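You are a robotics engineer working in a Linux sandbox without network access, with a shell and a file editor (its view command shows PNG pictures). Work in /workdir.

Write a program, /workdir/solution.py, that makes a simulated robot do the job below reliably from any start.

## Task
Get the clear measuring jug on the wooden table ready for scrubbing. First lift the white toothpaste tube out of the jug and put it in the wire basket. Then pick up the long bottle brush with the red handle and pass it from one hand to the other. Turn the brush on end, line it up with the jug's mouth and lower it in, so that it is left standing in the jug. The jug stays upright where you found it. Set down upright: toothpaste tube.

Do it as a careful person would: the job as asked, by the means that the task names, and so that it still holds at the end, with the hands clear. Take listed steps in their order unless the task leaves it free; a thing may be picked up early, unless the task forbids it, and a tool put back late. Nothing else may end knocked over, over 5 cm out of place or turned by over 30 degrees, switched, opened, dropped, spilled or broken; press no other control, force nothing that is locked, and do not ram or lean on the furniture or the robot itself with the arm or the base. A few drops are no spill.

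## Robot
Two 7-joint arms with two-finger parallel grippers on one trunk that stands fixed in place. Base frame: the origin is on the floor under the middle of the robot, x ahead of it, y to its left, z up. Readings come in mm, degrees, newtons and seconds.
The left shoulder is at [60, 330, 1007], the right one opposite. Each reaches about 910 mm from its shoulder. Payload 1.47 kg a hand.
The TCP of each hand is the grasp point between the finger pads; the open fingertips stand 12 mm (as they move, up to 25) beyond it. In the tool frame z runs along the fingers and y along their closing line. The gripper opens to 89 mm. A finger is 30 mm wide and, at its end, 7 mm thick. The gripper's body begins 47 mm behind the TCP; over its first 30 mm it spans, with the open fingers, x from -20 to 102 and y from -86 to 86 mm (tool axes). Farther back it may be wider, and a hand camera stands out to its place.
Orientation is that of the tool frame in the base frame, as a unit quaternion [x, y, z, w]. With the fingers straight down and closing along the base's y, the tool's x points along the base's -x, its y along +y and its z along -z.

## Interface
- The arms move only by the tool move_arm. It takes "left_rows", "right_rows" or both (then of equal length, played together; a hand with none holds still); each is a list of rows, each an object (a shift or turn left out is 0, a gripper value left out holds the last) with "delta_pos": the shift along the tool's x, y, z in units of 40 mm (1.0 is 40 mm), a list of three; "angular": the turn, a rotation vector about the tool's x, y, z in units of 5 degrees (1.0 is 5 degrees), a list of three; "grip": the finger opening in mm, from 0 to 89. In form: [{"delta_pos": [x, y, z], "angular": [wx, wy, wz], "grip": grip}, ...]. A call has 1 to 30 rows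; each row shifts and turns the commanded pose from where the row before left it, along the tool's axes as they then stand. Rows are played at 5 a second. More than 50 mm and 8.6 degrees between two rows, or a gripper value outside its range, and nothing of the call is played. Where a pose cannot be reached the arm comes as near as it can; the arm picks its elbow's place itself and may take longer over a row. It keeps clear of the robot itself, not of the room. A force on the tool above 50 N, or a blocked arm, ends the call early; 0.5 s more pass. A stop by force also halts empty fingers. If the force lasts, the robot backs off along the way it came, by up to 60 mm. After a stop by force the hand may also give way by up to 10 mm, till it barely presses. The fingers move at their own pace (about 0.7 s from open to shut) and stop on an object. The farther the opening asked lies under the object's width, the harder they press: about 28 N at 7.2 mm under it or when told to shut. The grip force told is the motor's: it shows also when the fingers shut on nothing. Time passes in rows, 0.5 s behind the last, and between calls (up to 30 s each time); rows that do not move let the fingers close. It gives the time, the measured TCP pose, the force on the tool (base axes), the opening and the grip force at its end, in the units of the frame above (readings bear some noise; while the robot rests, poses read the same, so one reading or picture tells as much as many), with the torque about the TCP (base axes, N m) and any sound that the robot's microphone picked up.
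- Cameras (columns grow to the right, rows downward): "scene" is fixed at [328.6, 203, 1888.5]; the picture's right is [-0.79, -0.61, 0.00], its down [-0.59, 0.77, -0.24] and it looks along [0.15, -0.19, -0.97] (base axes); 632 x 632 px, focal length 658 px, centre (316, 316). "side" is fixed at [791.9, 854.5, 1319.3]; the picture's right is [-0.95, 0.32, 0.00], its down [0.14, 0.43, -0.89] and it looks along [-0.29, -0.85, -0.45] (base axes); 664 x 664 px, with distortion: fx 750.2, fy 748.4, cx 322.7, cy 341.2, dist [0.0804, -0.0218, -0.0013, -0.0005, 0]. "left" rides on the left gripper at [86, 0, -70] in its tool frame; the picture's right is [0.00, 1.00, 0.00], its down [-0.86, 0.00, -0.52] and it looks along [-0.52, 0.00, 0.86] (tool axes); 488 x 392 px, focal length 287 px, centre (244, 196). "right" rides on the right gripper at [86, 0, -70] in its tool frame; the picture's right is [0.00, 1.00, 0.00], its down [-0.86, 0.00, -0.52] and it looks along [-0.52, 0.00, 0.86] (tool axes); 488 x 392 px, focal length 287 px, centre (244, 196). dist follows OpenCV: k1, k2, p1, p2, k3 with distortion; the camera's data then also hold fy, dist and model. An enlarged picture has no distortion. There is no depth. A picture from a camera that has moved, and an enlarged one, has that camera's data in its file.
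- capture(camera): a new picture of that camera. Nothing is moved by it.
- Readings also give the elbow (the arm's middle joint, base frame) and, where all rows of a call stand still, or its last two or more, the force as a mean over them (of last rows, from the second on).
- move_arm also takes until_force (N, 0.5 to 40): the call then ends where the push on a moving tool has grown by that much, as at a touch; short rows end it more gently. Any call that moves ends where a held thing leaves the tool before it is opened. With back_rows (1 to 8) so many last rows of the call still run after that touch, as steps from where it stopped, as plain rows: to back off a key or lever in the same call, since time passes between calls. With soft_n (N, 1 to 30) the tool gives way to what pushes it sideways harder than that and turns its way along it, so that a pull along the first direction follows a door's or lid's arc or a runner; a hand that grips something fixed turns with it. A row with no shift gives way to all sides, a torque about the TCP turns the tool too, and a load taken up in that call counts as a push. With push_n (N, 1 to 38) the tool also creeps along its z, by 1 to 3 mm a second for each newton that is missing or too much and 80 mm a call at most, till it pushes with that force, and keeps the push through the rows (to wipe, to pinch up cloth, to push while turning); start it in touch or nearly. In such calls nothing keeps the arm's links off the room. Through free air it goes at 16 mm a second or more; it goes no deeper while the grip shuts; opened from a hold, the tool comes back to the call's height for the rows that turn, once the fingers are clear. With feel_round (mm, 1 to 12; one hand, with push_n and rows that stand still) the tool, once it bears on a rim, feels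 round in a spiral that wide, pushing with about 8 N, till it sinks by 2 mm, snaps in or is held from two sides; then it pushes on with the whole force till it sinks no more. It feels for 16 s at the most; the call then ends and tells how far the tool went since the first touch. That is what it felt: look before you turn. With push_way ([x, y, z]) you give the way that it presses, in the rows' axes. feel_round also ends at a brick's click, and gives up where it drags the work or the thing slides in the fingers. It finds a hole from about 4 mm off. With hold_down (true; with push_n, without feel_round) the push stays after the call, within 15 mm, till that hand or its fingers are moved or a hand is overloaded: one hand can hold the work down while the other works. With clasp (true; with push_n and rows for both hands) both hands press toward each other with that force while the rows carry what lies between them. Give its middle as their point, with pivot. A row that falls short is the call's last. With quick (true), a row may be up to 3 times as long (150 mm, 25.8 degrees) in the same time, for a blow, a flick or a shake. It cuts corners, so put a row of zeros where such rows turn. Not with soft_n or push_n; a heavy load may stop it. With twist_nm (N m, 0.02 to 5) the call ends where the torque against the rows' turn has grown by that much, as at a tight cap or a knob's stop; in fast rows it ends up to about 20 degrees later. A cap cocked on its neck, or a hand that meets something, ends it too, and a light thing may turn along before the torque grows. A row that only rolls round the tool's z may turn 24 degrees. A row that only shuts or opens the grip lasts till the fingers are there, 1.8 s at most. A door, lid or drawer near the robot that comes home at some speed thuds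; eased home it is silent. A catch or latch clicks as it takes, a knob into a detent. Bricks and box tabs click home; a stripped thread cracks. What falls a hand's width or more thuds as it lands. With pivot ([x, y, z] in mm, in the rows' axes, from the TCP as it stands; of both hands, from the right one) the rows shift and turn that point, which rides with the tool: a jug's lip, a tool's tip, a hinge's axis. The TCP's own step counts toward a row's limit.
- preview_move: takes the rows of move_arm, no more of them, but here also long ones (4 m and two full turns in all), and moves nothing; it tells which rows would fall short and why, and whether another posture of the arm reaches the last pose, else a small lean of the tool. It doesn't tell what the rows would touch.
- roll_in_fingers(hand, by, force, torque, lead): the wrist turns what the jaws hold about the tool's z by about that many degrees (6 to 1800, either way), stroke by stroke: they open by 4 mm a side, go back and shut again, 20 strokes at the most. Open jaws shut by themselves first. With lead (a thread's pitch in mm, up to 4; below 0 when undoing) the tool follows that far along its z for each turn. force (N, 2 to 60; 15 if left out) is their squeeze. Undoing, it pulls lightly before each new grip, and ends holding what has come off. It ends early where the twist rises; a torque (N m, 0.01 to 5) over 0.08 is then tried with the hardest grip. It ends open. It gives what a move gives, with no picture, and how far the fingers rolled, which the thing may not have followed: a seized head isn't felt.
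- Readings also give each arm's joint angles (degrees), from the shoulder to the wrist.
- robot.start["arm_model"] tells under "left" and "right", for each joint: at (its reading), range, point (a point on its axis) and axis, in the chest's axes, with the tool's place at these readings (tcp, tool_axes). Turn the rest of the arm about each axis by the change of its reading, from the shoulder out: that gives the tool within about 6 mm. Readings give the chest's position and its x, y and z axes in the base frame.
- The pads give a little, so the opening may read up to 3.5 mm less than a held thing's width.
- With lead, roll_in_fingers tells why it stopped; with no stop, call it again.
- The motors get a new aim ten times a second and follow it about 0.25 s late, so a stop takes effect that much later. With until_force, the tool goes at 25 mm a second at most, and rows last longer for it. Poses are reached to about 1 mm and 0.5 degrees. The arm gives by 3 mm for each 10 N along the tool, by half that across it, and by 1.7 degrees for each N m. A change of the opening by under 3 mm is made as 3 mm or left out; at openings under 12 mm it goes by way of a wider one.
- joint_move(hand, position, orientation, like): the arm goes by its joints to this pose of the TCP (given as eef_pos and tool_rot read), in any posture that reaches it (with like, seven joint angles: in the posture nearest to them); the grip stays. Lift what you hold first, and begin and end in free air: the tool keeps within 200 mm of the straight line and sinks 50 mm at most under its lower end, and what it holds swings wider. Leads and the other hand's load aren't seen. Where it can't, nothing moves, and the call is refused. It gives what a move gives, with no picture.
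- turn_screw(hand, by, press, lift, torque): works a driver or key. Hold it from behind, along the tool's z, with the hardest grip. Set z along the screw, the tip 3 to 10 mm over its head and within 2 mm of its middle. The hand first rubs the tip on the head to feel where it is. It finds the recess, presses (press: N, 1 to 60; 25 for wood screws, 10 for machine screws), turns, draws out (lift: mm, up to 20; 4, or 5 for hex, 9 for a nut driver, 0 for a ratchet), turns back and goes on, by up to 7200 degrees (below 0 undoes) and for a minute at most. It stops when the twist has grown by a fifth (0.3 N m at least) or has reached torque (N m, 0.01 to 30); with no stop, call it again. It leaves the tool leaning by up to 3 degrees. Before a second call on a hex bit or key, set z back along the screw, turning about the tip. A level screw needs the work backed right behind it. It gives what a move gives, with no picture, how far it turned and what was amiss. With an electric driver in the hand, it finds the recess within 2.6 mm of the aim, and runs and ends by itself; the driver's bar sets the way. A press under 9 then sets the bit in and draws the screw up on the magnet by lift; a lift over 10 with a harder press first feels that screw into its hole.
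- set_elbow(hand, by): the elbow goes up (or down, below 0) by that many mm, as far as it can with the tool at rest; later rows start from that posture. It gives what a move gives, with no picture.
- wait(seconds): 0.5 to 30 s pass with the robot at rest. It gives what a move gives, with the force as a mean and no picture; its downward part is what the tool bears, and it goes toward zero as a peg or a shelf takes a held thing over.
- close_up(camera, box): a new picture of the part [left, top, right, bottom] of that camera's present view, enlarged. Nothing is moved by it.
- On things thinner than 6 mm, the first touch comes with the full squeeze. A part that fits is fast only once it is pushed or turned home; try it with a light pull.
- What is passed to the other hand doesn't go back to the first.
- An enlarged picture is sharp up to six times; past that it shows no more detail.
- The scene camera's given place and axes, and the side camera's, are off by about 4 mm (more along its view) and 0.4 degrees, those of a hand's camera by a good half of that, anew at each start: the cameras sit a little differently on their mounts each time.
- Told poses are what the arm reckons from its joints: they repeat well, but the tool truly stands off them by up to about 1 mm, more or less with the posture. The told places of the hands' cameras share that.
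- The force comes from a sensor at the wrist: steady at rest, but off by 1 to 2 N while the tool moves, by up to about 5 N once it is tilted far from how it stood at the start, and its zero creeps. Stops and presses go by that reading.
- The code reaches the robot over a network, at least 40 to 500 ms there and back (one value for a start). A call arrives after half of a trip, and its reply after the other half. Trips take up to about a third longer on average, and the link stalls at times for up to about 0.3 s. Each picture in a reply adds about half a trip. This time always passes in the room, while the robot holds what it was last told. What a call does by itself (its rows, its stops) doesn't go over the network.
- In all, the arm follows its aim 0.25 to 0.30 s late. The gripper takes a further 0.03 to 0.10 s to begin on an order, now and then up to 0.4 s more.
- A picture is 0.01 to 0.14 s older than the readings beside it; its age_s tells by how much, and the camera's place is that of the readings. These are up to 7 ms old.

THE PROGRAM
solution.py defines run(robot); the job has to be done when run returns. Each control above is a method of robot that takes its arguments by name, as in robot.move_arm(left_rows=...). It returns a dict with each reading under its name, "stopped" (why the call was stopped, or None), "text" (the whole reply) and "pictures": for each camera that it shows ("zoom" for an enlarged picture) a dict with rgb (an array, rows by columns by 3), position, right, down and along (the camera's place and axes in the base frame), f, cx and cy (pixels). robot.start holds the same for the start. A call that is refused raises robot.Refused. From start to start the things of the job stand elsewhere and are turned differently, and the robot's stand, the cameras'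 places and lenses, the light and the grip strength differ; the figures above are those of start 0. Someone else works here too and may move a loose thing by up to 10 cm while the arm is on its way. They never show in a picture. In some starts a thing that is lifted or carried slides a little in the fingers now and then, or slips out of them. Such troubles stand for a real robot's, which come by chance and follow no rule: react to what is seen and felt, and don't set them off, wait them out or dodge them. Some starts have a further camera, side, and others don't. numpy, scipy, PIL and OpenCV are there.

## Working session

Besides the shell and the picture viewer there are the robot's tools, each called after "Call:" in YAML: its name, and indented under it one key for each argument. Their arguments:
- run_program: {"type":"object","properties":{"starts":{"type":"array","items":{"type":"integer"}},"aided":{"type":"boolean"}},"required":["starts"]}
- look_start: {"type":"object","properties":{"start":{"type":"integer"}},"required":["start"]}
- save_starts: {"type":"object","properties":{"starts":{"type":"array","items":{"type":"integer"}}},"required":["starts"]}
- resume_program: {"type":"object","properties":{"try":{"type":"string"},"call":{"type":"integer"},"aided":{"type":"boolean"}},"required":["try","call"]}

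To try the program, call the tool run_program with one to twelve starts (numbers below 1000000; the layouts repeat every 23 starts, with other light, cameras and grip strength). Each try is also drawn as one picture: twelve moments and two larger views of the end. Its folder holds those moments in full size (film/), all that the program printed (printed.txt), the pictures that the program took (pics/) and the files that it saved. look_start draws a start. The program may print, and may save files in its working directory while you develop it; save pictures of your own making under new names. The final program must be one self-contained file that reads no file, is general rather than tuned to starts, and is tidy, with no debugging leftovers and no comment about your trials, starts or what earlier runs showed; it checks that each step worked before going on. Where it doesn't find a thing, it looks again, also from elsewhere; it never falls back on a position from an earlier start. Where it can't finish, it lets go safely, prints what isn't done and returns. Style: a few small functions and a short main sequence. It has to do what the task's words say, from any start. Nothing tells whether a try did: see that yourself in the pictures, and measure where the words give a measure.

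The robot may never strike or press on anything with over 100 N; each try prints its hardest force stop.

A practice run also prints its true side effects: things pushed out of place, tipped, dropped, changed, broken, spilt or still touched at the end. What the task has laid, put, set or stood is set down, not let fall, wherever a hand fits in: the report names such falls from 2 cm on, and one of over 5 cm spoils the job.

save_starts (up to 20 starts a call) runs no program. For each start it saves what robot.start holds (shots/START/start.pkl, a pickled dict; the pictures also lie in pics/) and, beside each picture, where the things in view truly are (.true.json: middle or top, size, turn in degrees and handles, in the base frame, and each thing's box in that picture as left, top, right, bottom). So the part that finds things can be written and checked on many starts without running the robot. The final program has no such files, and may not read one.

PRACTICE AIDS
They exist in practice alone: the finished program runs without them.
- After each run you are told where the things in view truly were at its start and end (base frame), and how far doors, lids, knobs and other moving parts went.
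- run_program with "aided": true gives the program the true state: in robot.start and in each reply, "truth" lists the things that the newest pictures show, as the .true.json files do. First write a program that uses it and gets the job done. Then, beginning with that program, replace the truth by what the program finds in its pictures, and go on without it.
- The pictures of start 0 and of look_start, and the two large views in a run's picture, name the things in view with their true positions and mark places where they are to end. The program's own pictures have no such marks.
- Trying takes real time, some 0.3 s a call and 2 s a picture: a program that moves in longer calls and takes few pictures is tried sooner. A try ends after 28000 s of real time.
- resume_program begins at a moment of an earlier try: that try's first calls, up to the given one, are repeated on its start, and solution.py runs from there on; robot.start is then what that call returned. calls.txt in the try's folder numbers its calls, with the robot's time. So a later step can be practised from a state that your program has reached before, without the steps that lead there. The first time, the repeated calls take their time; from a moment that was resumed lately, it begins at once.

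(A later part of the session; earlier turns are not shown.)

Call:
run_program:
  starts: [200,201,202,203,204,205,206,207,208,209,210,211]

```text
start 200: the program ran to its end; ended at 146 s after 97 calls; force stops 0; side effects: none; picture: runs/035_start200/film.png
truly, at the start (base frame, mm): toothpaste tube middle [730.0, 32.0, 836.0], turned -90.0 degrees; basket top [601.0, -350.0, 755.0], turned 179.0 degrees; bottle brush middle [622.0, 354.0, 782.0], turned 81.0 degrees; measuring jug middle [730.0, 17.0, 822.0], turned -90.0 degrees
truly, at the end (base frame, mm): toothpaste tube middle [600.0, -352.0, 837.0], turned -90.0 degrees; basket top [601.0, -350.0, 755.0], turned 179.0 degrees; bottle brush middle [725.0, 42.0, 915.0], turned -72.0 degrees; measuring jug middle [730.0, 17.0, 822.0], turned -90.0 degrees; wire basket middle [601.0, -350.0, 825.0], turned 179.0 degrees; yellow bottle lid middle [994.0, 227.0, 907.0], turned to -0.0 degrees (shut 0.0, open 150.0)
truly, parts that move: navy bottle lid turns from 0 (shut) to 150 (open) degrees: -0 at the start, -0 to -0 on the way, -0 at the end; navy bottle lid turns from 0 (shut) to 150 (open) degrees: -0 at the start, -0 to -0 on the way, -0 at the end; cream bottle lid turns from 0 (shut) to 150 (open) degrees: -0 at the start, -0 to -0 on the way, -0 at the end; yellow bottle lid turns from 0 (shut) to 150 (open) degrees: -0 at the start, -0 to -0 on the way, -0 at the end; navy bottle lid turns from 0 (shut) to 150 (open) degrees: -0 at the start, -0 to -0 on the way, -0 at the end
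Done.

start 201: the program ran to its end; ended at 782 s after 658 calls; force stops 0; side effects: bottle brush on the floor; picture: runs/035_start201/film.png
truly, at the start (base frame, mm): toothpaste tube middle [780.0, -13.0, 836.0], turned -90.0 degrees; basket top [650.0, -402.0, 755.0], turned 8.0 degrees; bottle brush middle [677.0, 269.0, 782.0], turned 27.0 degrees; measuring jug middle [780.0, -28.0, 822.0], turned -90.0 degrees
truly, at the end (base frame, mm): toothpaste tube middle [651.0, -408.0, 837.0], turned -96.0 degrees; basket top [650.0, -402.0, 755.0], turned 8.0 degrees; bottle brush middle [218.0, 806.0, 32.0], turned -16.0 degrees; measuring jug middle [780.0, -28.0, 822.0], turned -90.0 degrees; wire basket middle [650.0, -402.0, 825.0], turned 8.0 degrees
truly, parts that move: navy bottle lid turns from 0 (shut) to 150 (open) degrees: -0 at the start, -0 to -0 on the way, -0 at the end; navy bottle lid turns from 0 (shut) to 150 (open) degrees: -0 at the start, -0 to -0 on the way, -0 at the end; cream bottle lid turns from 0 (shut) to 150 (open) degrees: -0 at the start, -0 to -0 on the way, -0 at the end; yellow bottle lid turns from 0 (shut) to 150 (open) degrees: -0 at the start, -0 to -0 on the way, -0 at the end; navy bottle lid turns from 0 (shut) to 150 (open) degrees: -0 at the start, -0 to -0 on the way, -0 at the end
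move_brush: the brush slipped out of the left hand
move_brush: the brush was not found
move_brush: the brush was not found
move_brush: the brush was not found
move_brush: the brush was not found
move_brush: the brush was not found
move_brush: the brush was not found
move_brush: the brush was not found
move_brush: the brush was not found
move_brush: the brush was not found
move_brush: the brush was not found
move_brush: the brush was not found
move_brush: the brush was not found
move_brush: the brush was not found
move_brush: the brush was not found
move_brush: the brush was not found
move_brush: the brush was not found
move_brush: the brush was not found
move_brush: the brush was not found
move_brush: the brush was not found
Not done: the brush is not standing in the jug.

start 202: the program ran to its end; ended at 622 s after 421 calls; force stops 0; side effects: none; picture: runs/035_start202/film.png
truly, at the start (base frame, mm): toothpaste tube middle [730.0, 123.0, 836.0], turned -90.0 degrees; basket top [577.0, -270.0, 755.0], turned 116.0 degrees; bottle brush middle [590.0, 357.0, 782.0], turned 81.0 degrees; measuring jug middle [730.0, 108.0, 822.0], turned -90.0 degrees; wire basket middle [577.0, -270.0, 825.0], turned 116.0 degrees
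truly, at the end (base frame, mm): toothpaste tube middle [573.0, -274.0, 837.0], turned -85.0 degrees; basket top [575.0, -271.0, 755.0], turned 116.0 degrees; bottle brush middle [723.0, 145.0, 915.0], turned -56.0 degrees; measuring jug middle [733.0, 119.0, 822.0], turned -80.0 degrees; wire basket middle [575.0, -271.0, 825.0], turned 116.0 degrees; yellow bottle lid middle [994.0, 318.0, 907.0], turned to -0.0 degrees (shut 0.0, open 150.0)
truly, parts that move: navy bottle lid turns from 0 (shut) to 150 (open) degrees: -0 at the start, -0 to -0 on the way, -0 at the end; navy bottle lid turns from 0 (shut) to 150 (open) degrees: -0 at the start, -0 to -0 on the way, -0 at the end; cream bottle lid turns from 0 (shut) to 150 (open) degrees: -0 at the start, -0 to -0 on the way, -0 at the end; yellow bottle lid turns from 0 (shut) to 150 (open) degrees: -0 at the start, -0 to -0 on the way, -0 at the end; navy bottle lid turns from 0 (shut) to 150 (open) degrees: -0 at the start, -0 to -0 on the way, -0 at the end
move_tube: the toothpaste tube slipped out of the right hand
move_tube: the toothpaste tube slipped out of the right hand
move_tube: the toothpaste tube was not seen where it had been
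move_tube: the toothpaste tube slipped out of the right hand
Done.

start 203: the program ran to its end; ended at 142 s after 92 calls; force stops 0; side effects: none; picture: runs/035_start203/film.png
truly, at the start (base frame, mm): toothpaste tube middle [730.0, 132.0, 836.0], turned -90.0 degrees; basket top [558.0, -243.0, 755.0], turned -135.0 degrees; bottle brush middle [507.0, 210.0, 782.0], turned 78.0 degrees; measuring jug middle [730.0, 117.0, 822.0], turned -90.0 degrees; wire basket middle [558.0, -243.0, 825.0], turned -135.0 degrees
truly, at the end (base frame, mm): toothpaste tube middle [568.0, -254.0, 837.0], turned -81.0 degrees; basket top [558.0, -243.0, 755.0], turned -135.0 degrees; bottle brush middle [730.0, 135.0, 915.0], turned -59.0 degrees; measuring jug middle [730.0, 117.0, 822.0], turned -90.0 degrees; wire basket middle [558.0, -243.0, 825.0], turned -135.0 degrees; yellow bottle lid middle [994.0, 327.0, 907.0], turned to -0.0 degrees (shut 0.0, open 150.0)
truly, parts that move: navy bottle lid turns from 0 (shut) to 150 (open) degrees: -0 at the start, -0 to -0 on the way, -0 at the end; navy bottle lid turns from 0 (shut) to 150 (open) degrees: -0 at the start, -0 to -0 on the way, -0 at the end; cream bottle lid turns from 0 (shut) to 150 (open) degrees: -0 at the start, -0 to -0 on the way, -0 at the end; yellow bottle lid turns from 0 (shut) to 150 (open) degrees: -0 at the start, -0 to -0 on the way, -0 at the end; navy bottle lid turns from 0 (shut) to 150 (open) degrees: -0 at the start, -0 to -0 on the way, -0 at the end
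Done.

start 204: the program ran to its end; ended at 238 s after 137 calls; force stops 0; side effects: none; picture: runs/035_start204/film.png
truly, at the start (base frame, mm): toothpaste tube middle [780.0, 26.0, 836.0], turned -90.0 degrees; basket top [582.0, -309.0, 755.0], turned 15.0 degrees; bottle brush middle [612.0, 358.0, 782.0], turned 82.0 degrees; measuring jug middle [780.0, 11.0, 822.0], turned -90.0 degrees; wire basket middle [582.0, -309.0, 825.0], turned 15.0 degrees
truly, at the end (base frame, mm): toothpaste tube middle [588.0, -314.0, 837.0], turned -89.0 degrees; basket top [582.0, -309.0, 755.0], turned 15.0 degrees; bottle brush middle [784.0, 17.0, 915.0], turned 115.0 degrees; measuring jug middle [780.0, 11.0, 822.0], turned -90.0 degrees; wire basket middle [582.0, -309.0, 825.0], turned 15.0 degrees; yellow bottle lid middle [1044.0, 221.0, 907.0], turned to -0.0 degrees (shut 0.0, open 150.0)
truly, parts that move: navy bottle lid turns from 0 (shut) to 150 (open) degrees: -0 at the start, -0 to -0 on the way, -0 at the end; navy bottle lid turns from 0 (shut) to 150 (open) degrees: -0 at the start, -0 to -0 on the way, -0 at the end; cream bottle lid turns from 0 (shut) to 150 (open) degrees: -0 at the start, -0 to -0 on the way, -0 at the end; yellow bottle lid turns from 0 (shut) to 150 (open) degrees: -0 at the start, -0 to -0 on the way, -0 at the end; navy bottle lid turns from 0 (shut) to 150 (open) degrees: -0 at the start, -0 to -0 on the way, -0 at the end
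move_brush: the brush slipped out of the left hand
move_brush: the brush slipped out of the left hand
Done.

start 205: the program ran to its end; ended at 163 s after 90 calls; force stops 0; side effects: none; picture: runs/035_start205/film.png
truly, at the start (base frame, mm): toothpaste tube middle [780.0, 97.0, 836.0], turned -90.0 degrees; basket top [582.0, -205.0, 755.0], turned 16.0 degrees; bottle brush middle [577.0, 353.0, 782.0], turned -135.0 degrees; measuring jug middle [780.0, 82.0, 822.0], turned -90.0 degrees; wire basket middle [582.0, -205.0, 825.0], turned 16.0 degrees
truly, at the end (base frame, mm): toothpaste tube middle [582.0, -208.0, 837.0], turned -73.0 degrees; basket top [582.0, -205.0, 755.0], turned 16.0 degrees; bottle brush middle [775.0, 103.0, 915.0], turned -62.0 degrees; measuring jug middle [780.0, 82.0, 822.0], turned -90.0 degrees; wire basket middle [582.0, -205.0, 825.0], turned 16.0 degrees; yellow bottle lid middle [1044.0, 293.0, 907.0], turned to -0.0 degrees (shut 0.0, open 150.0)
truly, parts that move: navy bottle lid turns from 0 (shut) to 150 (open) degrees: -0 at the start, -0 to -0 on the way, -0 at the end; navy bottle lid turns from 0 (shut) to 150 (open) degrees: -0 at the start, -0 to -0 on the way, -0 at the end; cream bottle lid turns from 0 (shut) to 150 (open) degrees: -0 at the start, -0 to -0 on the way, -0 at the end; yellow bottle lid turns from 0 (shut) to 150 (open) degrees: -0 at the start, -0 to -0 on the way, -0 at the end; navy bottle lid turns from 0 (shut) to 150 (open) degrees: -0 at the start, -0 to -0 on the way, -0 at the end
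Done.

start 206: the program ran to its end; ended at 190 s after 124 calls; force stops 0; side effects: none; picture: runs/035_start206/film.png
truly, at the start (base frame, mm): toothpaste tube middle [780.0, 43.0, 836.0], turned -90.0 degrees; basket top [590.0, -290.0, 755.0], turned -58.0 degrees; bottle brush middle [694.0, 224.0, 782.0], turned -24.0 degrees; measuring jug middle [780.0, 28.0, 822.0], turned -90.0 degrees; wire basket middle [590.0, -290.0, 825.0], turned -58.0 degrees
truly, at the end (base frame, mm): toothpaste tube middle [626.0, -290.0, 837.0], turned -87.0 degrees; basket top [590.0, -290.0, 755.0], turned -58.0 degrees; bottle brush middle [777.0, 44.0, 915.0], turned -65.0 degrees; measuring jug middle [780.0, 28.0, 822.0], turned -90.0 degrees; wire basket middle [590.0, -290.0, 825.0], turned -58.0 degrees; yellow bottle lid middle [1044.0, 239.0, 907.0], turned to -0.0 degrees (shut 0.0, open 150.0)
truly, parts that move: navy bottle lid turns from 0 (shut) to 150 (open) degrees: -0 at the start, -0 to -0 on the way, -0 at the end; navy bottle lid turns from 0 (shut) to 150 (open) degrees: -0 at the start, -0 to -0 on the way, -0 at the end; cream bottle lid turns from 0 (shut) to 150 (open) degrees: -0 at the start, -0 to -0 on the way, -0 at the end; yellow bottle lid turns from 0 (shut) to 150 (open) degrees: -0 at the start, -0 to -0 on the way, -0 at the end; navy bottle lid turns from 0 (shut) to 150 (open) degrees: -0 at the start, -0 to -0 on the way, -0 at the end
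move_tube: the toothpaste tube slipped out of the right hand
Done.

start 207: the program ran to its end; ended at 332 s after 227 calls; force stops 0; side effects: none; picture: runs/035_start207/film.png
truly, at the start (base frame, mm): toothpaste tube middle [730.0, 131.0, 836.0], turned -90.0 degrees; basket top [506.0, -288.0, 755.0], turned 84.0 degrees; bottle brush middle [576.0, 270.0, 782.0], turned 105.0 degrees; measuring jug middle [730.0, 116.0, 822.0], turned -90.0 degrees
truly, at the end (base frame, mm): toothpaste tube middle [553.0, -291.0, 837.0], turned -86.0 degrees; basket top [506.0, -288.0, 755.0], turned 84.0 degrees; bottle brush middle [718.0, 139.0, 915.0], turned -55.0 degrees; measuring jug middle [730.0, 116.0, 822.0], turned -90.0 degrees; wire basket middle [506.0, -288.0, 825.0], turned 84.0 degrees; yellow bottle lid middle [994.0, 326.0, 907.0], turned to -0.0 degrees (shut 0.0, open 150.0)
truly, parts that move: navy bottle lid turns from 0 (shut) to 150 (open) degrees: -0 at the start, -0 to -0 on the way, -0 at the end; navy bottle lid turns from 0 (shut) to 150 (open) degrees: -0 at the start, -0 to -0 on the way, -0 at the end; cream bottle lid turns from 0 (shut) to 150 (open) degrees: -0 at the start, -0 to -0 on the way, -0 at the end; yellow bottle lid turns from 0 (shut) to 150 (open) degrees: -0 at the start, -0 to -0 on the way, -0 at the end; navy bottle lid turns from 0 (shut) to 150 (open) degrees: -0 at the start, -0 to -0 on the way, -0 at the end
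move_tube: the toothpaste tube slipped out of the right hand
move_tube: the toothpaste tube slipped out of the right hand
move_brush: the brush slipped out of the left hand
Done.

start 208: the program ran to its end; ended at 155 s after 97 calls; force stops 0; side effects: none; picture: runs/035_start208/film.png
truly, at the start (base frame, mm): toothpaste tube middle [680.0, -5.0, 836.0], turned -90.0 degrees; basket top [566.0, -420.0, 755.0], turned 103.0 degrees; bottle brush middle [609.0, 288.0, 782.0], turned -175.0 degrees; measuring jug middle [680.0, -20.0, 822.0], turned -90.0 degrees
truly, at the end (base frame, mm): toothpaste tube middle [609.0, -411.0, 837.0], turned -98.0 degrees; basket top [566.0, -420.0, 755.0], turned 103.0 degrees; bottle brush middle [675.0, 4.0, 915.0], turned -63.0 degrees; measuring jug middle [680.0, -20.0, 822.0], turned -90.0 degrees; yellow bottle lid middle [944.0, 190.0, 907.0], turned to -0.0 degrees (shut 0.0, open 150.0); wire basket middle [566.0, -420.0, 825.0], turned 103.0 degrees
truly, parts that move: navy bottle lid turns from 0 (shut) to 150 (open) degrees: -0 at the start, -0 to -0 on the way, -0 at the end; navy bottle lid turns from 0 (shut) to 150 (open) degrees: -0 at the start, -0 to -0 on the way, -0 at the end; cream bottle lid turns from 0 (shut) to 150 (open) degrees: -0 at the start, -0 to -0 on the way, -0 at the end; yellow bottle lid turns from 0 (shut) to 150 (open) degrees: -0 at the start, -0 to -0 on the way, -0 at the end; navy bottle lid turns from 0 (shut) to 150 (open) degrees: -0 at the start, -0 to -0 on the way, -0 at the end
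Done.

start 209: the program ran to its end; ended at 142 s after 91 calls; force stops 0; side effects: none; picture: runs/035_start209/film.png
truly, at the start (base frame, mm): toothpaste tube middle [730.0, 119.0, 836.0], turned -90.0 degrees; basket top [536.0, -222.0, 755.0], turned -171.0 degrees; bottle brush middle [514.0, 156.0, 782.0], turned 82.0 degrees; measuring jug middle [730.0, 104.0, 822.0], turned -90.0 degrees; wire basket middle [536.0, -222.0, 825.0], turned -171.0 degrees
truly, at the end (base frame, mm): toothpaste tube middle [549.0, -219.0, 837.0], turned -75.0 degrees; basket top [536.0, -222.0, 755.0], turned -171.0 degrees; bottle brush middle [731.0, 126.0, 915.0], turned -58.0 degrees; measuring jug middle [730.0, 104.0, 822.0], turned -90.0 degrees; wire basket middle [536.0, -222.0, 825.0], turned -171.0 degrees; yellow bottle lid middle [994.0, 314.0, 907.0], turned to -0.0 degrees (shut 0.0, open 150.0)
truly, parts that move: navy bottle lid turns from 0 (shut) to 150 (open) degrees: -0 at the start, -0 to -0 on the way, -0 at the end; navy bottle lid turns from 0 (shut) to 150 (open) degrees: -0 at the start, -0 to -0 on the way, -0 at the end; yellow bottle lid turns from 0 (shut) to 150 (open) degrees: -0 at the start, -0 to -0 on the way, -0 at the end; cream bottle lid turns from 0 (shut) to 150 (open) degrees: -0 at the start, -0 to -0 on the way, -0 at the end; navy bottle lid turns from 0 (shut) to 150 (open) degrees: -0 at the start, -0 to -0 on the way, -0 at the end
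Done.

start 210: the program ran to its end; ended at 148 s after 93 calls; force stops 0; side effects: none; picture: runs/035_start210/film.png
truly, at the start (base frame, mm): toothpaste tube middle [730.0, 133.0, 836.0], turned -90.0 degrees; basket top [573.0, -214.0, 755.0], turned -84.0 degrees; bottle brush middle [658.0, 334.0, 782.0], turned -27.0 degrees; measuring jug middle [730.0, 118.0, 822.0], turned -90.0 degrees; wire basket middle [573.0, -214.0, 825.0], turned -84.0 degrees
truly, at the end (base frame, mm): toothpaste tube middle [604.0, -213.0, 837.0], turned -74.0 degrees; basket top [573.0, -214.0, 755.0], turned -84.0 degrees; bottle brush middle [724.0, 138.0, 915.0], turned -64.0 degrees; measuring jug middle [730.0, 118.0, 822.0], turned -90.0 degrees; wire basket middle [573.0, -214.0, 825.0], turned -84.0 degrees; yellow bottle lid middle [994.0, 328.0, 907.0], turned to -0.0 degrees (shut 0.0, open 150.0)
truly, parts that move: navy bottle lid turns from 0 (shut) to 150 (open) degrees: -0 at the start, -0 to -0 on the way, -0 at the end; navy bottle lid turns from 0 (shut) to 150 (open) degrees: -0 at the start, -0 to -0 on the way, -0 at the end; cream bottle lid turns from 0 (shut) to 150 (open) degrees: -0 at the start, -0 to -0 on the way, -0 at the end; yellow bottle lid turns from 0 (shut) to 150 (open) degrees: -0 at the start, -0 to -0 on the way, -0 at the end; navy bottle lid turns from 0 (shut) to 150 (open) degrees: -0 at the start, -0 to -0 on the way, -0 at the end
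Done.

start 211: the program ran to its end; ended at 156 s after 96 calls; force stops 0; side effects: none; picture: runs/035_start211/film.png
truly, at the start (base frame, mm): toothpaste tube middle [780.0, 93.0, 836.0], turned -90.0 degrees; basket top [593.0, -296.0, 755.0], turned -160.0 degrees; bottle brush middle [557.0, 207.0, 782.0], turned 100.0 degrees; measuring jug middle [780.0, 78.0, 822.0], turned -90.0 degrees
truly, at the end (base frame, mm): toothpaste tube middle [601.0, -297.0, 837.0], turned -84.0 degrees; basket top [593.0, -296.0, 755.0], turned -160.0 degrees; bottle brush middle [778.0, 104.0, 915.0], turned -61.0 degrees; measuring jug middle [780.0, 78.0, 822.0], turned -90.0 degrees; wire basket middle [593.0, -296.0, 825.0], turned -160.0 degrees; yellow bottle lid middle [1044.0, 289.0, 907.0], turned to -0.0 degrees (shut 0.0, open 150.0)
truly, parts that move: navy bottle lid turns from 0 (shut) to 150 (open) degrees: -0 at the start, -0 to -0 on the way, -0 at the end; navy bottle lid turns from 0 (shut) to 150 (open) degrees: -0 at the start, -0 to -0 on the way, -0 at the end; cream bottle lid turns from 0 (shut) to 150 (open) degrees: -0 at the start, -0 to -0 on the way, -0 at the end; yellow bottle lid turns from 0 (shut) to 150 (open) degrees: -0 at the start, -0 to -0 on the way, -0 at the end; navy bottle lid turns from 0 (shut) to 150 (open) degrees: -0 at the start, -0 to -0 on the way, -0 at the end
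Done.
```

View /workdir/runs/035_start201/film.png

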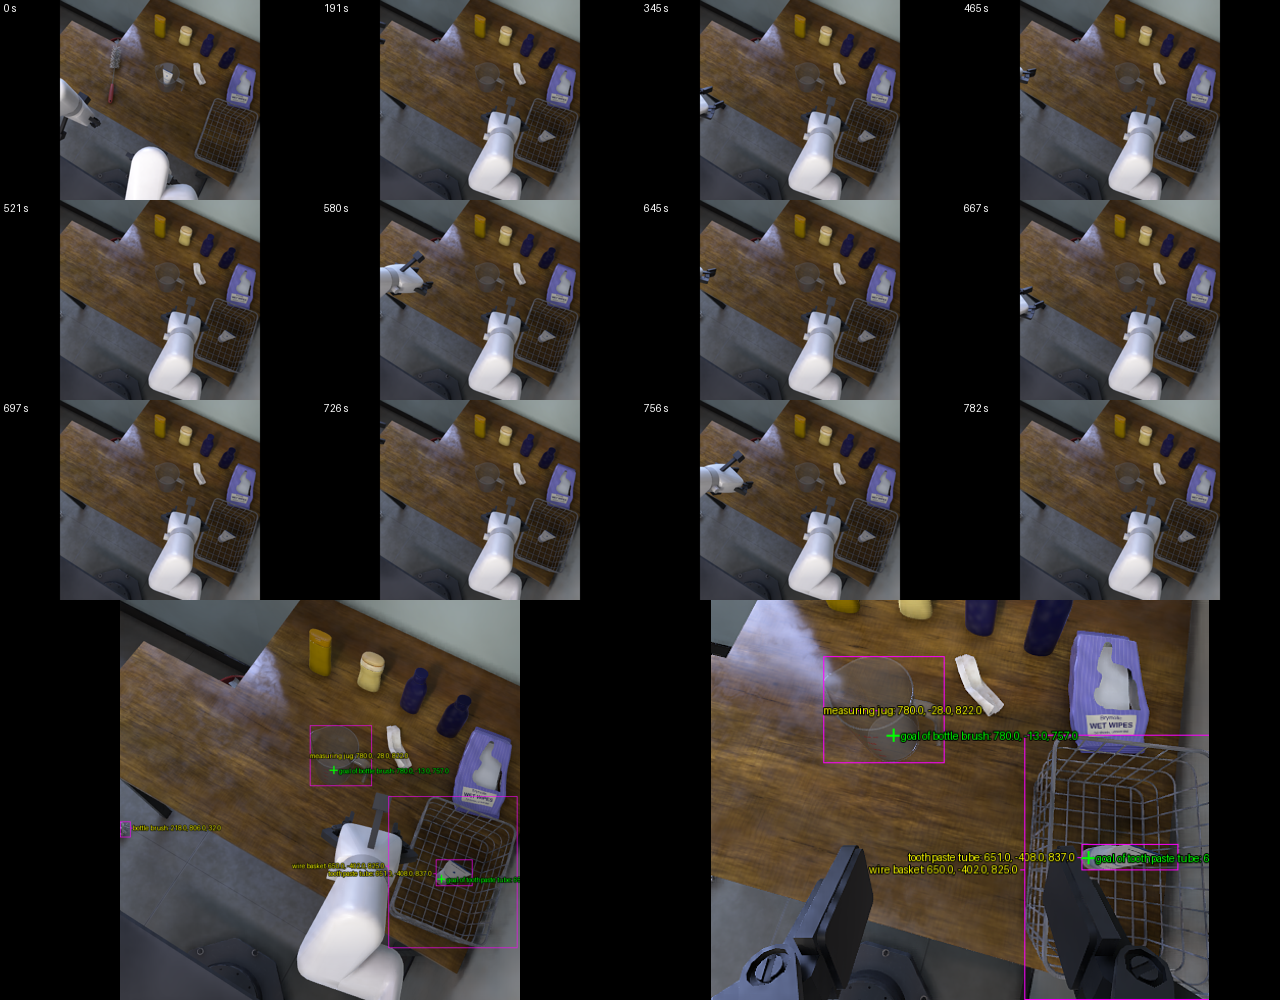

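View /workdir/runs/035_start202/film.png

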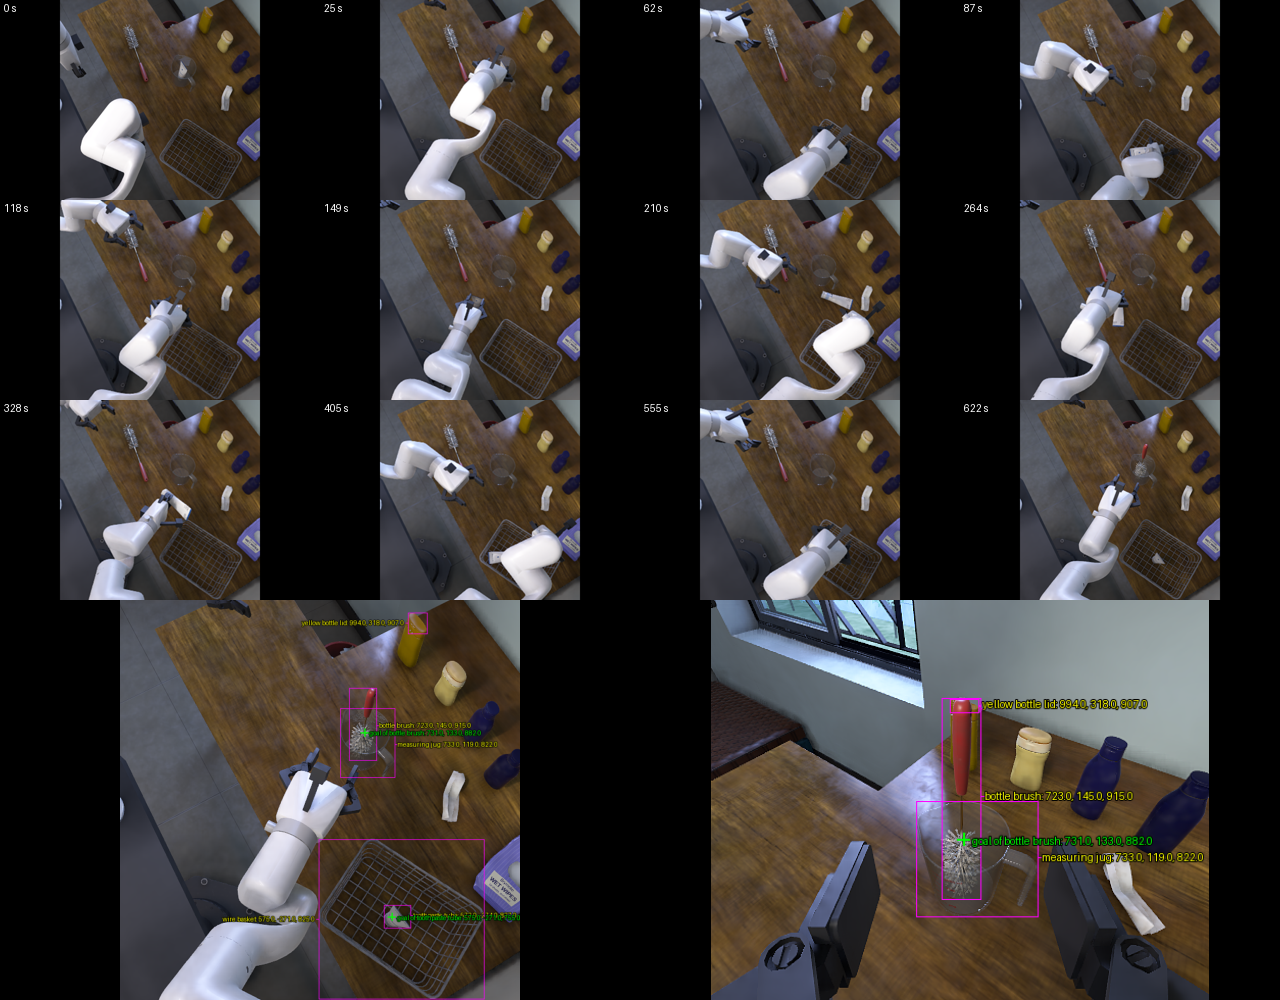

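```bash
cd /workdir && cat solution.py | sed -n 1,440p
```

```text
"""Stand the toothpaste tube in the basket, then pass the brush over and stand it in the jug.

Lengths are in mm and angles in degrees, in the robot's base frame unless a name or note says otherwise.
"""
from collections import namedtuple
from contextlib import suppress
from itertools import product

import cv2
import numpy as np
from scipy.optimize import least_squares
from scipy.spatial.distance import cdist
from scipy.spatial.transform import Rotation

UP, LEVEL = np.array([0.0, 0.0, 1.0]), np.eye(3)
TABLE = 750.0
FLOOR, RIM = TABLE + 4, TABLE + 150  # of the jug and the basket

Pose = namedtuple("Pose", "p R")


class Trouble(Exception):
    """A step did not work."""


# ---------------------------------------------------------------- geometry

def unit(v):
    return v / np.linalg.norm(v, axis=-1, keepdims=True)


def heading(yaw):
    return np.array([np.cos(np.radians(yaw)), np.sin(np.radians(yaw)), 0.0])


def at(p, z):
    return np.array([p[0], p[1], z], float)


def gap(a, b):
    """Distance seen from above."""
    return np.hypot(*(a - b)[:2])


def frame(z, x):
    """Axes with z as given and x as near to the given x as it can be."""
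    z = unit(z)
    x = unit(x - (x @ z) * z)
    return np.column_stack([x, np.cross(z, x), z])


def aim(yaw, pitch):
    """Tool axes pointing along yaw and pitch degrees below level; the camera is on top up to a pitch of 90."""
    ahead, c, s = heading(yaw), np.cos(np.radians(pitch)), np.sin(np.radians(pitch))
    return frame(c * ahead - s * UP, s * ahead + c * UP)


def turn(A, B):
    """Angle between two sets of axes."""
    return np.degrees(np.arccos(np.clip((np.sum(A * B) - 1) / 2, -1, 1)))


def tilt(pose):
    return np.degrees(np.arccos(np.clip(pose.R[2, 2], -1, 1)))


def along(pose, distance):
    """The point that far along a pose's z axis."""
    return pose.p + distance * pose.R[:, 2]


def backed(pose, distance):
    return Pose(along(pose, -distance), pose.R)


def relative(base, pose):
    return Pose(base.R.T @ (pose.p - base.p), base.R.T @ pose.R)


def absolute(base, pose):
    return Pose(base.p + base.R @ pose.p, base.R @ pose.R)


# ---------------------------------------------------------------- arms

# held: the thing's pose in the tool frame; least: the opening under which it is gone;
# origin: the tool poses above and at the place it was lifted from, if it was lifted.
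Load = namedtuple("Load", "shape held least origin")

PARKED = {"left": Pose(np.array([430.0, 470.0, 1200.0]), aim(-20, 50)),
          "right": Pose(np.array([560.0, -200.0, 1150.0]), aim(15, 45))}


class Arm:
    def __init__(self, robot, side, readings, yielding=None):
        """yielding: the arm on this one's left, which makes way for it when empty."""
        self.robot, self.side, self.readings, self.yielding, self.load = robot, side, readings, yielding, None
        model, chest = robot.start["arm_model"][side], np.array(robot.start["chest position"])
        self.home, self.limits = np.array(model["at"]), np.array(model["range"])
        self.points, self.axes = np.array(model["point"]) + chest, unit(np.array(model["axis"]))
        self.tool = Pose(np.array(model["tcp"]) + chest, frame(*np.array(model["tool_axes"])[[2, 0]]))
        self.shoulder = self.points[0]

    def read(self, name):
        return np.array(self.readings[f"{self.side}_{name}"], float)

    def pose(self):
        return Pose(self.read("eef_pos"), Rotation.from_quat(self.read("tool_rot")).as_matrix())

    def bearing(self, p):
        return np.degrees(np.arctan2(p[1] - self.shoulder[1], p[0] - self.shoulder[0]))

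    def forward(self, q):
        """Tool pose at joint angles q, and how far the right elbow then stands out toward the wall."""
        R, t, joints = np.eye(3), np.zeros(3), []
        steps = Rotation.from_rotvec(self.axes * np.radians(q - self.home)[:, None]).as_matrix()
        for point, axis, step in zip(self.points, self.axes, steps):
            joints.append((R @ point + t, R @ axis))
            R, t = R @ step, R @ (point - step @ point) + t
        elbow, hinge = joints[3]
        out = (self.shoulder - elbow)[1] + 90 * abs(hinge[1]) + 50 if self.side == "right" else 0.0
        return Pose(R @ self.tool.p + t, R @ self.tool.R), out

    def posture(self, p, R):
        """Joint angles for a pose, with the elbow up and tucked in and no joint flipped; None if it is out of reach."""
        near = self.read("joint angles")
        low, high = self.limits[:, 0] + 8, self.limits[:, 1] - 8
        low[2:], high[[4, 6]] = (-75 if self.side == "right" else -115, 35, -115, -75, -150), (115, 150)

        def misfit(q):
            tool, out = self.forward(q)
            spin = Rotation.from_matrix(tool.R @ R.T).as_rotvec()
            return np.r_[tool.p - p, 250 * spin, 0.1 * max(0, out - 140), 0.03 * q[2], 0.03 * q[4], 0.01 * (q - near)]

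        swing = -np.sign(self.shoulder[1]) * self.bearing(p - 200 * R[:, 2])
        seeds = [near] + [[swing, 0, 0, 100, 0, 50, roll] for roll in (-120, 0, 120)]
        best = min((least_squares(misfit, np.clip(seed, low, high), bounds=(low, high), max_nfev=40, ftol=1e-4)
                    for seed in seeds), key=lambda result: result.cost)
        return best.x if np.linalg.norm(best.fun[:6]) < 2 and self.forward(best.x)[1] < 165 else None

    def call(self, control, **args):
        self.readings.update(getattr(self.robot, control)(**args))
        if self.load and not self.holds():
            raise Trouble(f"the {self.load.shape.name} slipped out of the {self.side} hand")
        if "blocked" in (self.readings["stopped"] or ""):
            raise Trouble(self.readings["stopped"])
        return self.readings["stopped"]

    def swing(self, p, R):
        """Move through free air to a pose, into a good posture for it."""
        if np.linalg.norm(self.pose().p - p) < 5 and turn(self.pose().R, R) < 2:
            return
        q = self.posture(p, R)
        if q is None:
            raise Trouble(f"the {self.side} hand cannot reach {np.round(p)}")
        other = self.yielding
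        if other and not other.load and other.pose().p[1] < max(p[1], p[1] - 200 * R[1, 2]) + 190:
            other.park()
        self.by_joints(p, R, q)

    def by_joints(self, p, R, q, splits=3):
        """Move to a pose in the posture q. A way that is refused is halved, and its last bit gone in a line."""
        try:
            stopped = self.call("joint_move", hand=self.side, position=p.tolist(), like=q.tolist(),
                                orientation=Rotation.from_matrix(R).as_quat().tolist())
        except self.robot.Refused:
            if not splits:
                return self.go(p, R)
            middle = (self.read("joint angles") + q) / 2
            way, heights = self.forward(middle)[0], sorted((p[2], self.pose().p[2]))
            self.by_joints(at(way.p, np.clip(way.p[2], *heights)), way.R, middle, splits - 1)
            return self.by_joints(p, R, q, splits - 1)
        if stopped:
            raise Trouble(stopped)

    def park(self):
        self.swing(*PARKED[self.side])

    def line(self, p, R=None, step=25.0, **guards):
        """Move in a line, step mm to a row; tells why it was stopped, if it was."""
        start = self.pose()
        spin = np.zeros(3) if R is None else Rotation.from_matrix(start.R.T @ R).as_rotvec()
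        n = int(max(np.linalg.norm(p - start.p) / step, np.degrees(np.linalg.norm(spin)) / 6)) + 1
        shift = start.R.T @ (p - start.p) / n
        rows = [{"delta_pos": (Rotation.from_rotvec(-spin * i / n).apply(shift) / 40).tolist(),
                 "angular": (np.degrees(spin) / n / 5).tolist()} for i in range(n)]
        for i in range(0, n, 30):
            stopped = self.call("move_arm", **{f"{self.side}_rows": rows[i:i + 30]}, **guards)
            if stopped:
                return stopped

    def go(self, p, R=None, step=25.0, **guards):
        """A line that has to arrive."""
        stopped = self.line(p, R, step, **guards)
        if np.linalg.norm(self.pose().p - p) > (6 if stopped else 12):
            raise Trouble(stopped or f"the {self.side} hand fell short of {np.round(p)}")

    def grip(self, width):
        if abs(self.read("opening") - width) > 3:
            self.call("move_arm", **{f"{self.side}_rows": [{"grip": float(width)}]})

    def take(self, shape, pose, width, origin=None):
        """Close toward width on a thing, which the flat pads draw into the plane between them."""
        least, opened = width + 2, self.read("opening")
        self.grip(width)
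        if not least < self.read("opening") < opened - 6:
            raise Trouble(f"the {self.side} hand did not get hold of the {shape.name}")
        held, flat = relative(self.pose(), pose), np.array([1, 0, 1])
        self.load = Load(shape, Pose(held.p * flat, frame(held.R[:, 2] * flat, held.R[:, 0])), least, origin)

    def holds(self):
        return self.load is not None and self.read("opening") > self.load.least

    def carried(self):
        return absolute(self.pose(), self.load.held)

    def holding(self, axis, ahead, station, place):
        """Tool pose that points toward ahead and has the load along axis, with its point at station in place."""
        held = self.load.held
        R = frame(axis, ahead) @ frame(held.R[:, 2], UP).T
        return Pose(place - R @ along(held, station), R)

    def weight(self):
        self.call("wait", seconds=0.5)
        return -self.read("ft_force")[2]

    def set_down(self, lowest):
        """Lower the load till something bears it; tells whether that happened above the height lowest."""
        hanging = self.weight()
        for _ in range(4):
            touched = self.line(at(self.pose().p, lowest), step=4, until_force=2)
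            if not touched or self.weight() < hanging - 0.5:
                break
        return bool(touched)

    def withdraw(self):
        """Open the fingers and take them away: straight up from among the things on the table, else backward."""
        self.load, tool, opening = None, self.pose(), self.read("opening")
        self.grip(np.clip(72, opening, opening + 45))
        self.line(at(tool.p, RIM + 100) if tool.p[2] < RIM + 80 else along(tool, -70), step=15)


# ---------------------------------------------------------------- vision
# A thing is modelled as groups of marks. A mark is a point on the thing that should show more of one colour
# measure than one or two points beside it. A point is (x, y, z) in the thing's own axes, z being up when it
# stands, plus two steps at right angles to z: one across the line of sight and one toward the camera.

Marks = namedtuple("Marks", "measure contrast weight inner outers")
Shape = namedtuple("Shape", "name middle radius needed marks")
Search = namedtuple("Search", "guess span axes")  # span: three shifts along and three turns about axes

SIDES = np.array([[-1], [1]])
CAMERA_PLAY = 4
RANDOM = np.random.default_rng(0)


def points(x=0, y=0, z=0, across=0, near=0):
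    return np.stack(np.broadcast_arrays(x, y, z, across, near, 1.0), -1).reshape(-1, 6).astype(np.float32)


def marks(measure, contrast, weight, place, inner, *outers):
    return Marks(measure, contrast, weight, place(inner), [place(d) for d in outers])


def tube_section(z):
    """Half the tube's thickness and half its width at a height."""
    return np.interp(z, (60, 100, 140, 160), (18, 11, 2, 0.5)), np.interp(z, (55, 120, 160), (18, 25, 27.5))


def tube_shape():
    """Origin under the cap, the blue crimp along y."""
    height, crimp = np.linspace(15, 150, 9), np.linspace(-22, 22, 5)
    thick, wide = tube_section(height)
    edge = lambda d: points(y=SIDES * (wide - thick), z=height, across=SIDES * (thick + d))
    body = lambda d: edge(d) if d else points(y=SIDES * (wide - thick) / 3, z=height, across=SIDES * thick / 3)
    top = lambda d: points(y=crimp, z=162.5 + d)
    ring = lambda z: points(z=z, across=np.linspace(-8, 8, 3), near=17)
    return Shape("toothpaste tube", 90, 110, 0.55, [
        marks("pale", 0.4, 1.5, edge, -2, 2), marks("pale", 0.4, 2.5, body, 0, 8),
        marks("pale", 0.4, 0.7, top, -12, 12), marks("blue", 0.3, 1.5, top, 0, -9, 9),
        marks("pale", 0.4, 0.7, ring, 4, -5), marks("blue", 0.1, 0.7, ring, 36, 18, 56)])


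def jug_shape():
    """Origin in the middle of the foot."""
    turn, height = np.radians(np.arange(0, 360, 12)), np.linspace(20, 130, 6)
    rim = lambda d: points((58.5 + d) * np.cos(turn), (58.5 + d) * np.sin(turn), 144)
    wall = lambda d: points(z=height, across=SIDES * (50 + height / 16 + d))
    return Shape("jug", 90, 110, 0.4, [
        marks("pale", 0.1, 1.5, rim, 0, -4, 4), marks("blue", 0.2, 1, rim, -5, 5),
        marks("blue", 0.2, 0.5, wall, -2, 2), marks("blue", 0.2, 1, wall, -9, 9)])


def basket_shape():
    """Origin in the middle of the foot, the long side along x."""
    long, short = 28.2 * np.arange(-4, 5), 28.2 * np.arange(-2.5, 3)

    def walls(heights, out=0, aside=0):
        z = np.reshape(heights, (-1, 1, 1))
        end, side = np.interp(z, (3, 38, 147), (136.5, 140.5, 147)), np.interp(z, (3, 111, 147), (96, 105, 106))
        return np.vstack([points(long + aside, SIDES * (side + out), z), points(SIDES * (end + out), short + aside, z)])

    rim = lambda d: walls(147, d, 7)
    hoops = lambda d: walls((3, 38, 75, 111), d, 7)
    ribs = lambda d: walls((20, 92, 130), 0, d)
    floor = lambda d: np.vstack([points(long + d, 57 * SIDES, 3), points(70 * SIDES, short + d, 3)])
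    return Shape("basket", 90, 230, 0.25, [
        marks("wire", 0.07, 1.5, rim, 0, -8, 8), marks("wire", 0.07, 1.5, hoops, 0, -6, 6),
        marks("wire", 0.07, 1, ribs, 0, -7, 7), marks("wire", 0.07, 1, floor, 0, -7, 7),
        marks("mesh", 0.03, 1, rim, -22, 22)])


def brush_shape():
    """Origin in the middle of the handle, the bristles below it."""
    grip, ends = np.linspace(-50, 45, 7), np.array([-1, 1])
    handle = lambda d: points(z=grip, across=SIDES * (np.interp(grip, (-56, -30, 0), (7, 10, 11)) + d))
    end = lambda d: points(z=ends * (55.5 + d), across=3 * SIDES)
    stem = lambda d: points(z=np.linspace(-140, -65, 6), across=d)
    head = lambda d: points(z=np.linspace(-260, -160, 8), across=SIDES * (26 + d))
    return Shape("brush", -100, 190, 0.5, [
        marks("red", 0.3, 1, handle, -2, 2), marks("red", 0.3, 2, handle, -7, 8),
        marks("red", 0.3, 0.5, end, -3, 3), marks("red", 0.3, 0.5, end, -14, 14),
        marks("line", 0.2, 1, stem, 0, -7, 7), marks("busy", 0.1, 2, head, -12, 12)])


TUBE, JUG, BASKET, BRUSH = tube_shape(), jug_shape(), basket_shape(), brush_shape()


def gripped(shape, station):
    """The shape without the marks that fingers hide at that height."""
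    groups = [(group, np.abs(group.inner[:, 2] - station) > 28) for group in shape.marks]
    return shape._replace(marks=[group._replace(inner=group.inner[free], outers=[o[free] for o in group.outers])
                                 for group, free in groups if free.any()])


def measures(picture, pixel):
    """Log-colour images, whose differences depend on neither exposure nor colour cast. pixel: px per mm."""
    blur = lambda image, mm: cv2.GaussianBlur(image, (0, 0), max(0.6, mm * pixel))
    r, g, b = cv2.split(np.log(blur(picture["rgb"].astype(np.float32), 0.5) + 10))
    size = 2 * int(5 * pixel) + 3
    wire = cv2.morphologyEx(2 * b - r, cv2.MORPH_TOPHAT, np.ones((size, size), np.uint8))
    detail = np.abs(g - np.log(cv2.medianBlur(picture["rgb"], size)[..., 1] + np.float32(10)))
    return {"pale": b, "blue": b - r, "red": r - g + 0.4 * (b - g),
            "line": blur(detail, 1), "busy": blur(np.minimum(detail, 0.4), 4),
            "wire": blur(wire, 1.5), "mesh": blur(np.minimum(wire, 0.5), 9)}


def lens(picture):
    """Matrix that takes an offset from the camera to pixel coordinates."""
    K = np.array([[picture["f"], 0, picture["cx"] - 0.5], [0, picture["f"], picture["cy"] - 0.5], [0, 0, 1]])
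    return K @ np.array([picture["right"], picture["down"], picture["along"]])


def agreement(shape, picture, images, p, R):
    """How well the picture bears out each of many poses: about 0 for chance, 1 at best."""
    (x, y, z), sight = R.transpose(2, 0, 1), p - picture["position"]
    across = unit(np.cross(z, sight))
    y = np.where(np.sum(y * across, 1, keepdims=True) < 0, -y, y)
    view = (lens(picture) @ np.dstack([x, y, z, across, np.cross(z, across), sight])).astype(np.float32)

    def sample(measure, places):
        u, v, depth = (view[:, i] @ places.T for i in range(3))
        depth = np.maximum(depth, 1)
        return cv2.remap(images[measure], u / depth, v / depth, cv2.INTER_LINEAR, borderValue=np.nan)

    total = 0
    for group in shape.marks:
        excess = sample(group.measure, group.inner) - np.max([sample(group.measure, o) for o in group.outers], 0)
        evidence = np.nan_to_num(np.tanh(excess / group.contrast))
        total += group.weight * np.maximum(evidence, -0.25 if len(group.outers) == 2 else -1).mean(1)
    return total / sum(group.weight for group in shape.marks)


def fit(shape, pictures, search):
    """The pose within the search that agrees best with the pictures, and that agreement."""
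    guess, span, axes = search.guess, np.array(search.span, float), search.axes
    ranges = [max(np.linalg.norm(along(guess, shape.middle) - picture["position"]), 80) for picture in pictures]
    views = [(picture, measures(picture, picture["f"] / far)) for picture, far in zip(pictures, ranges)]
    count = int(np.clip(np.prod(1 + span / (3, 3, 3, 8, 8, 8)), 3000, 400000))
    span = np.r_[span, np.full(3, CAMERA_PLAY * (len(pictures) - 1))]  # two cameras are never quite agreed

    def poses(trials, share=0):
        turns = Rotation.from_euler("xyz", trials[:, 3:6], degrees=True).as_matrix()
        return guess.p + trials[:, :3] @ axes.T + share * trials[:, 6:], axes @ turns @ (axes.T @ guess.R)

    def rate(trials):
        return np.concatenate([
            np.mean([agreement(shape, *view, *poses(part, share)) for view, share in zip(views, (1, -1))], 0)
            for part in np.array_split(trials, len(trials) // 5000 + 1)])

    trials = RANDOM.uniform(-span, span, (count, 9))
    scores = rate(trials)
    for keep, spread in zip((150, 90, 50, 25, 12, 6, 3, 2, 1), (12, 9, 6, 4, 3, 2, 1.5, 1, 0.5)):
        parents = trials[np.argsort(-scores)[:keep]]
        steps = RANDOM.normal(size=(keep, 6000 // (keep + 8), 9)) * np.minimum(spread, span / 2)
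        steps *= RANDOM.uniform(0.1, 1, steps.shape)
        steps[:, 0] = 0
        children = np.clip(parents[:, None] + steps, -span, span)
        rated = rate(children.reshape(-1, 9)).reshape(keep, -1)
        trials, scores = children[np.arange(keep), rated.argmax(1)], rated.max(1)
    p, R = poses(trials)
    return Pose(p[0], R[0]), scores[0]


def enlarged(robot, camera, picture, centre, radius):
    """A close-up of a ball round centre, or the picture as it is where that would gain little."""
    u, v, depth = lens(picture) @ (centre - picture["position"])
    height, width = picture["rgb"].shape[:2]
    half = max(radius * picture["f"] / max(depth, 1), 50)
    if depth < 1 or not (0 < u / depth < width and 0 < v / depth < height) or 2.4 * half > height:
        return picture
    left, top = np.clip(u / depth - half, 0, width - 2 * half), np.clip(v / depth - half, 0, height - 2 * half)
    box = [int(edge) for edge in (left, top, left + 2 * half, top + 2 * half)]
    return robot.close_up(camera=camera, box=box)["pictures"]["zoom"]


def spot(robot, shape, cameras, searches):
    """The best pose for a thing in new pictures, and its agreement with them. The likeliest search is first."""
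    pictures = [robot.capture(camera=camera)["pictures"][camera] for camera in cameras]
    best, leeway = -1, [shape.radius / 6] * 2 + [10] * 4
    for search in searches:
        pose, score = fit(shape, pictures, search) if best < 0.85 else (None, best)
        if score > best + 0.05:
            best, closer = score, Search(pose, np.minimum(search.span, leeway), search.axes)
    middle = along(closer.guess, shape.middle)
    return fit(shape, [enlarged(robot, *view, middle, shape.radius) for view in zip(cameras, pictures)], closer)


# ---------------------------------------------------------------- looking for things

CRIMP, BRUSH_TIP, STEM, HANDLE = 150, -275, -85, 10  # heights along the tube and the brush
CRAMPED = 520  # with the hand nearer to the shoulder than this, the elbow swings out

# How things rest as a rule, and how the tube and the brush may rest after a fall:
# height of the origin, axes, and the leeway in height and about x, y and z.
USUAL = {TUBE.name: (FLOOR, LEVEL, (0, 0, 0, 90)), JUG.name: (TABLE, LEVEL, (0, 0, 0, 0)),
         BASKET.name: (TABLE, LEVEL, (0, 0, 0, 90)), BRUSH.name: (TABLE + 12, aim(180, 4.5), (0, 0, 0, 180))}
LYING = {TUBE.name: (TABLE + 22, aim(0, 6.5), (0, 0, 0, 180))}
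LEANING = {TUBE.name: (FLOOR + 8, LEVEL, (10, 60, 98, 90)), BRUSH.name: (FLOOR + 268, LEVEL, (15, 25, 25, 0))}
```

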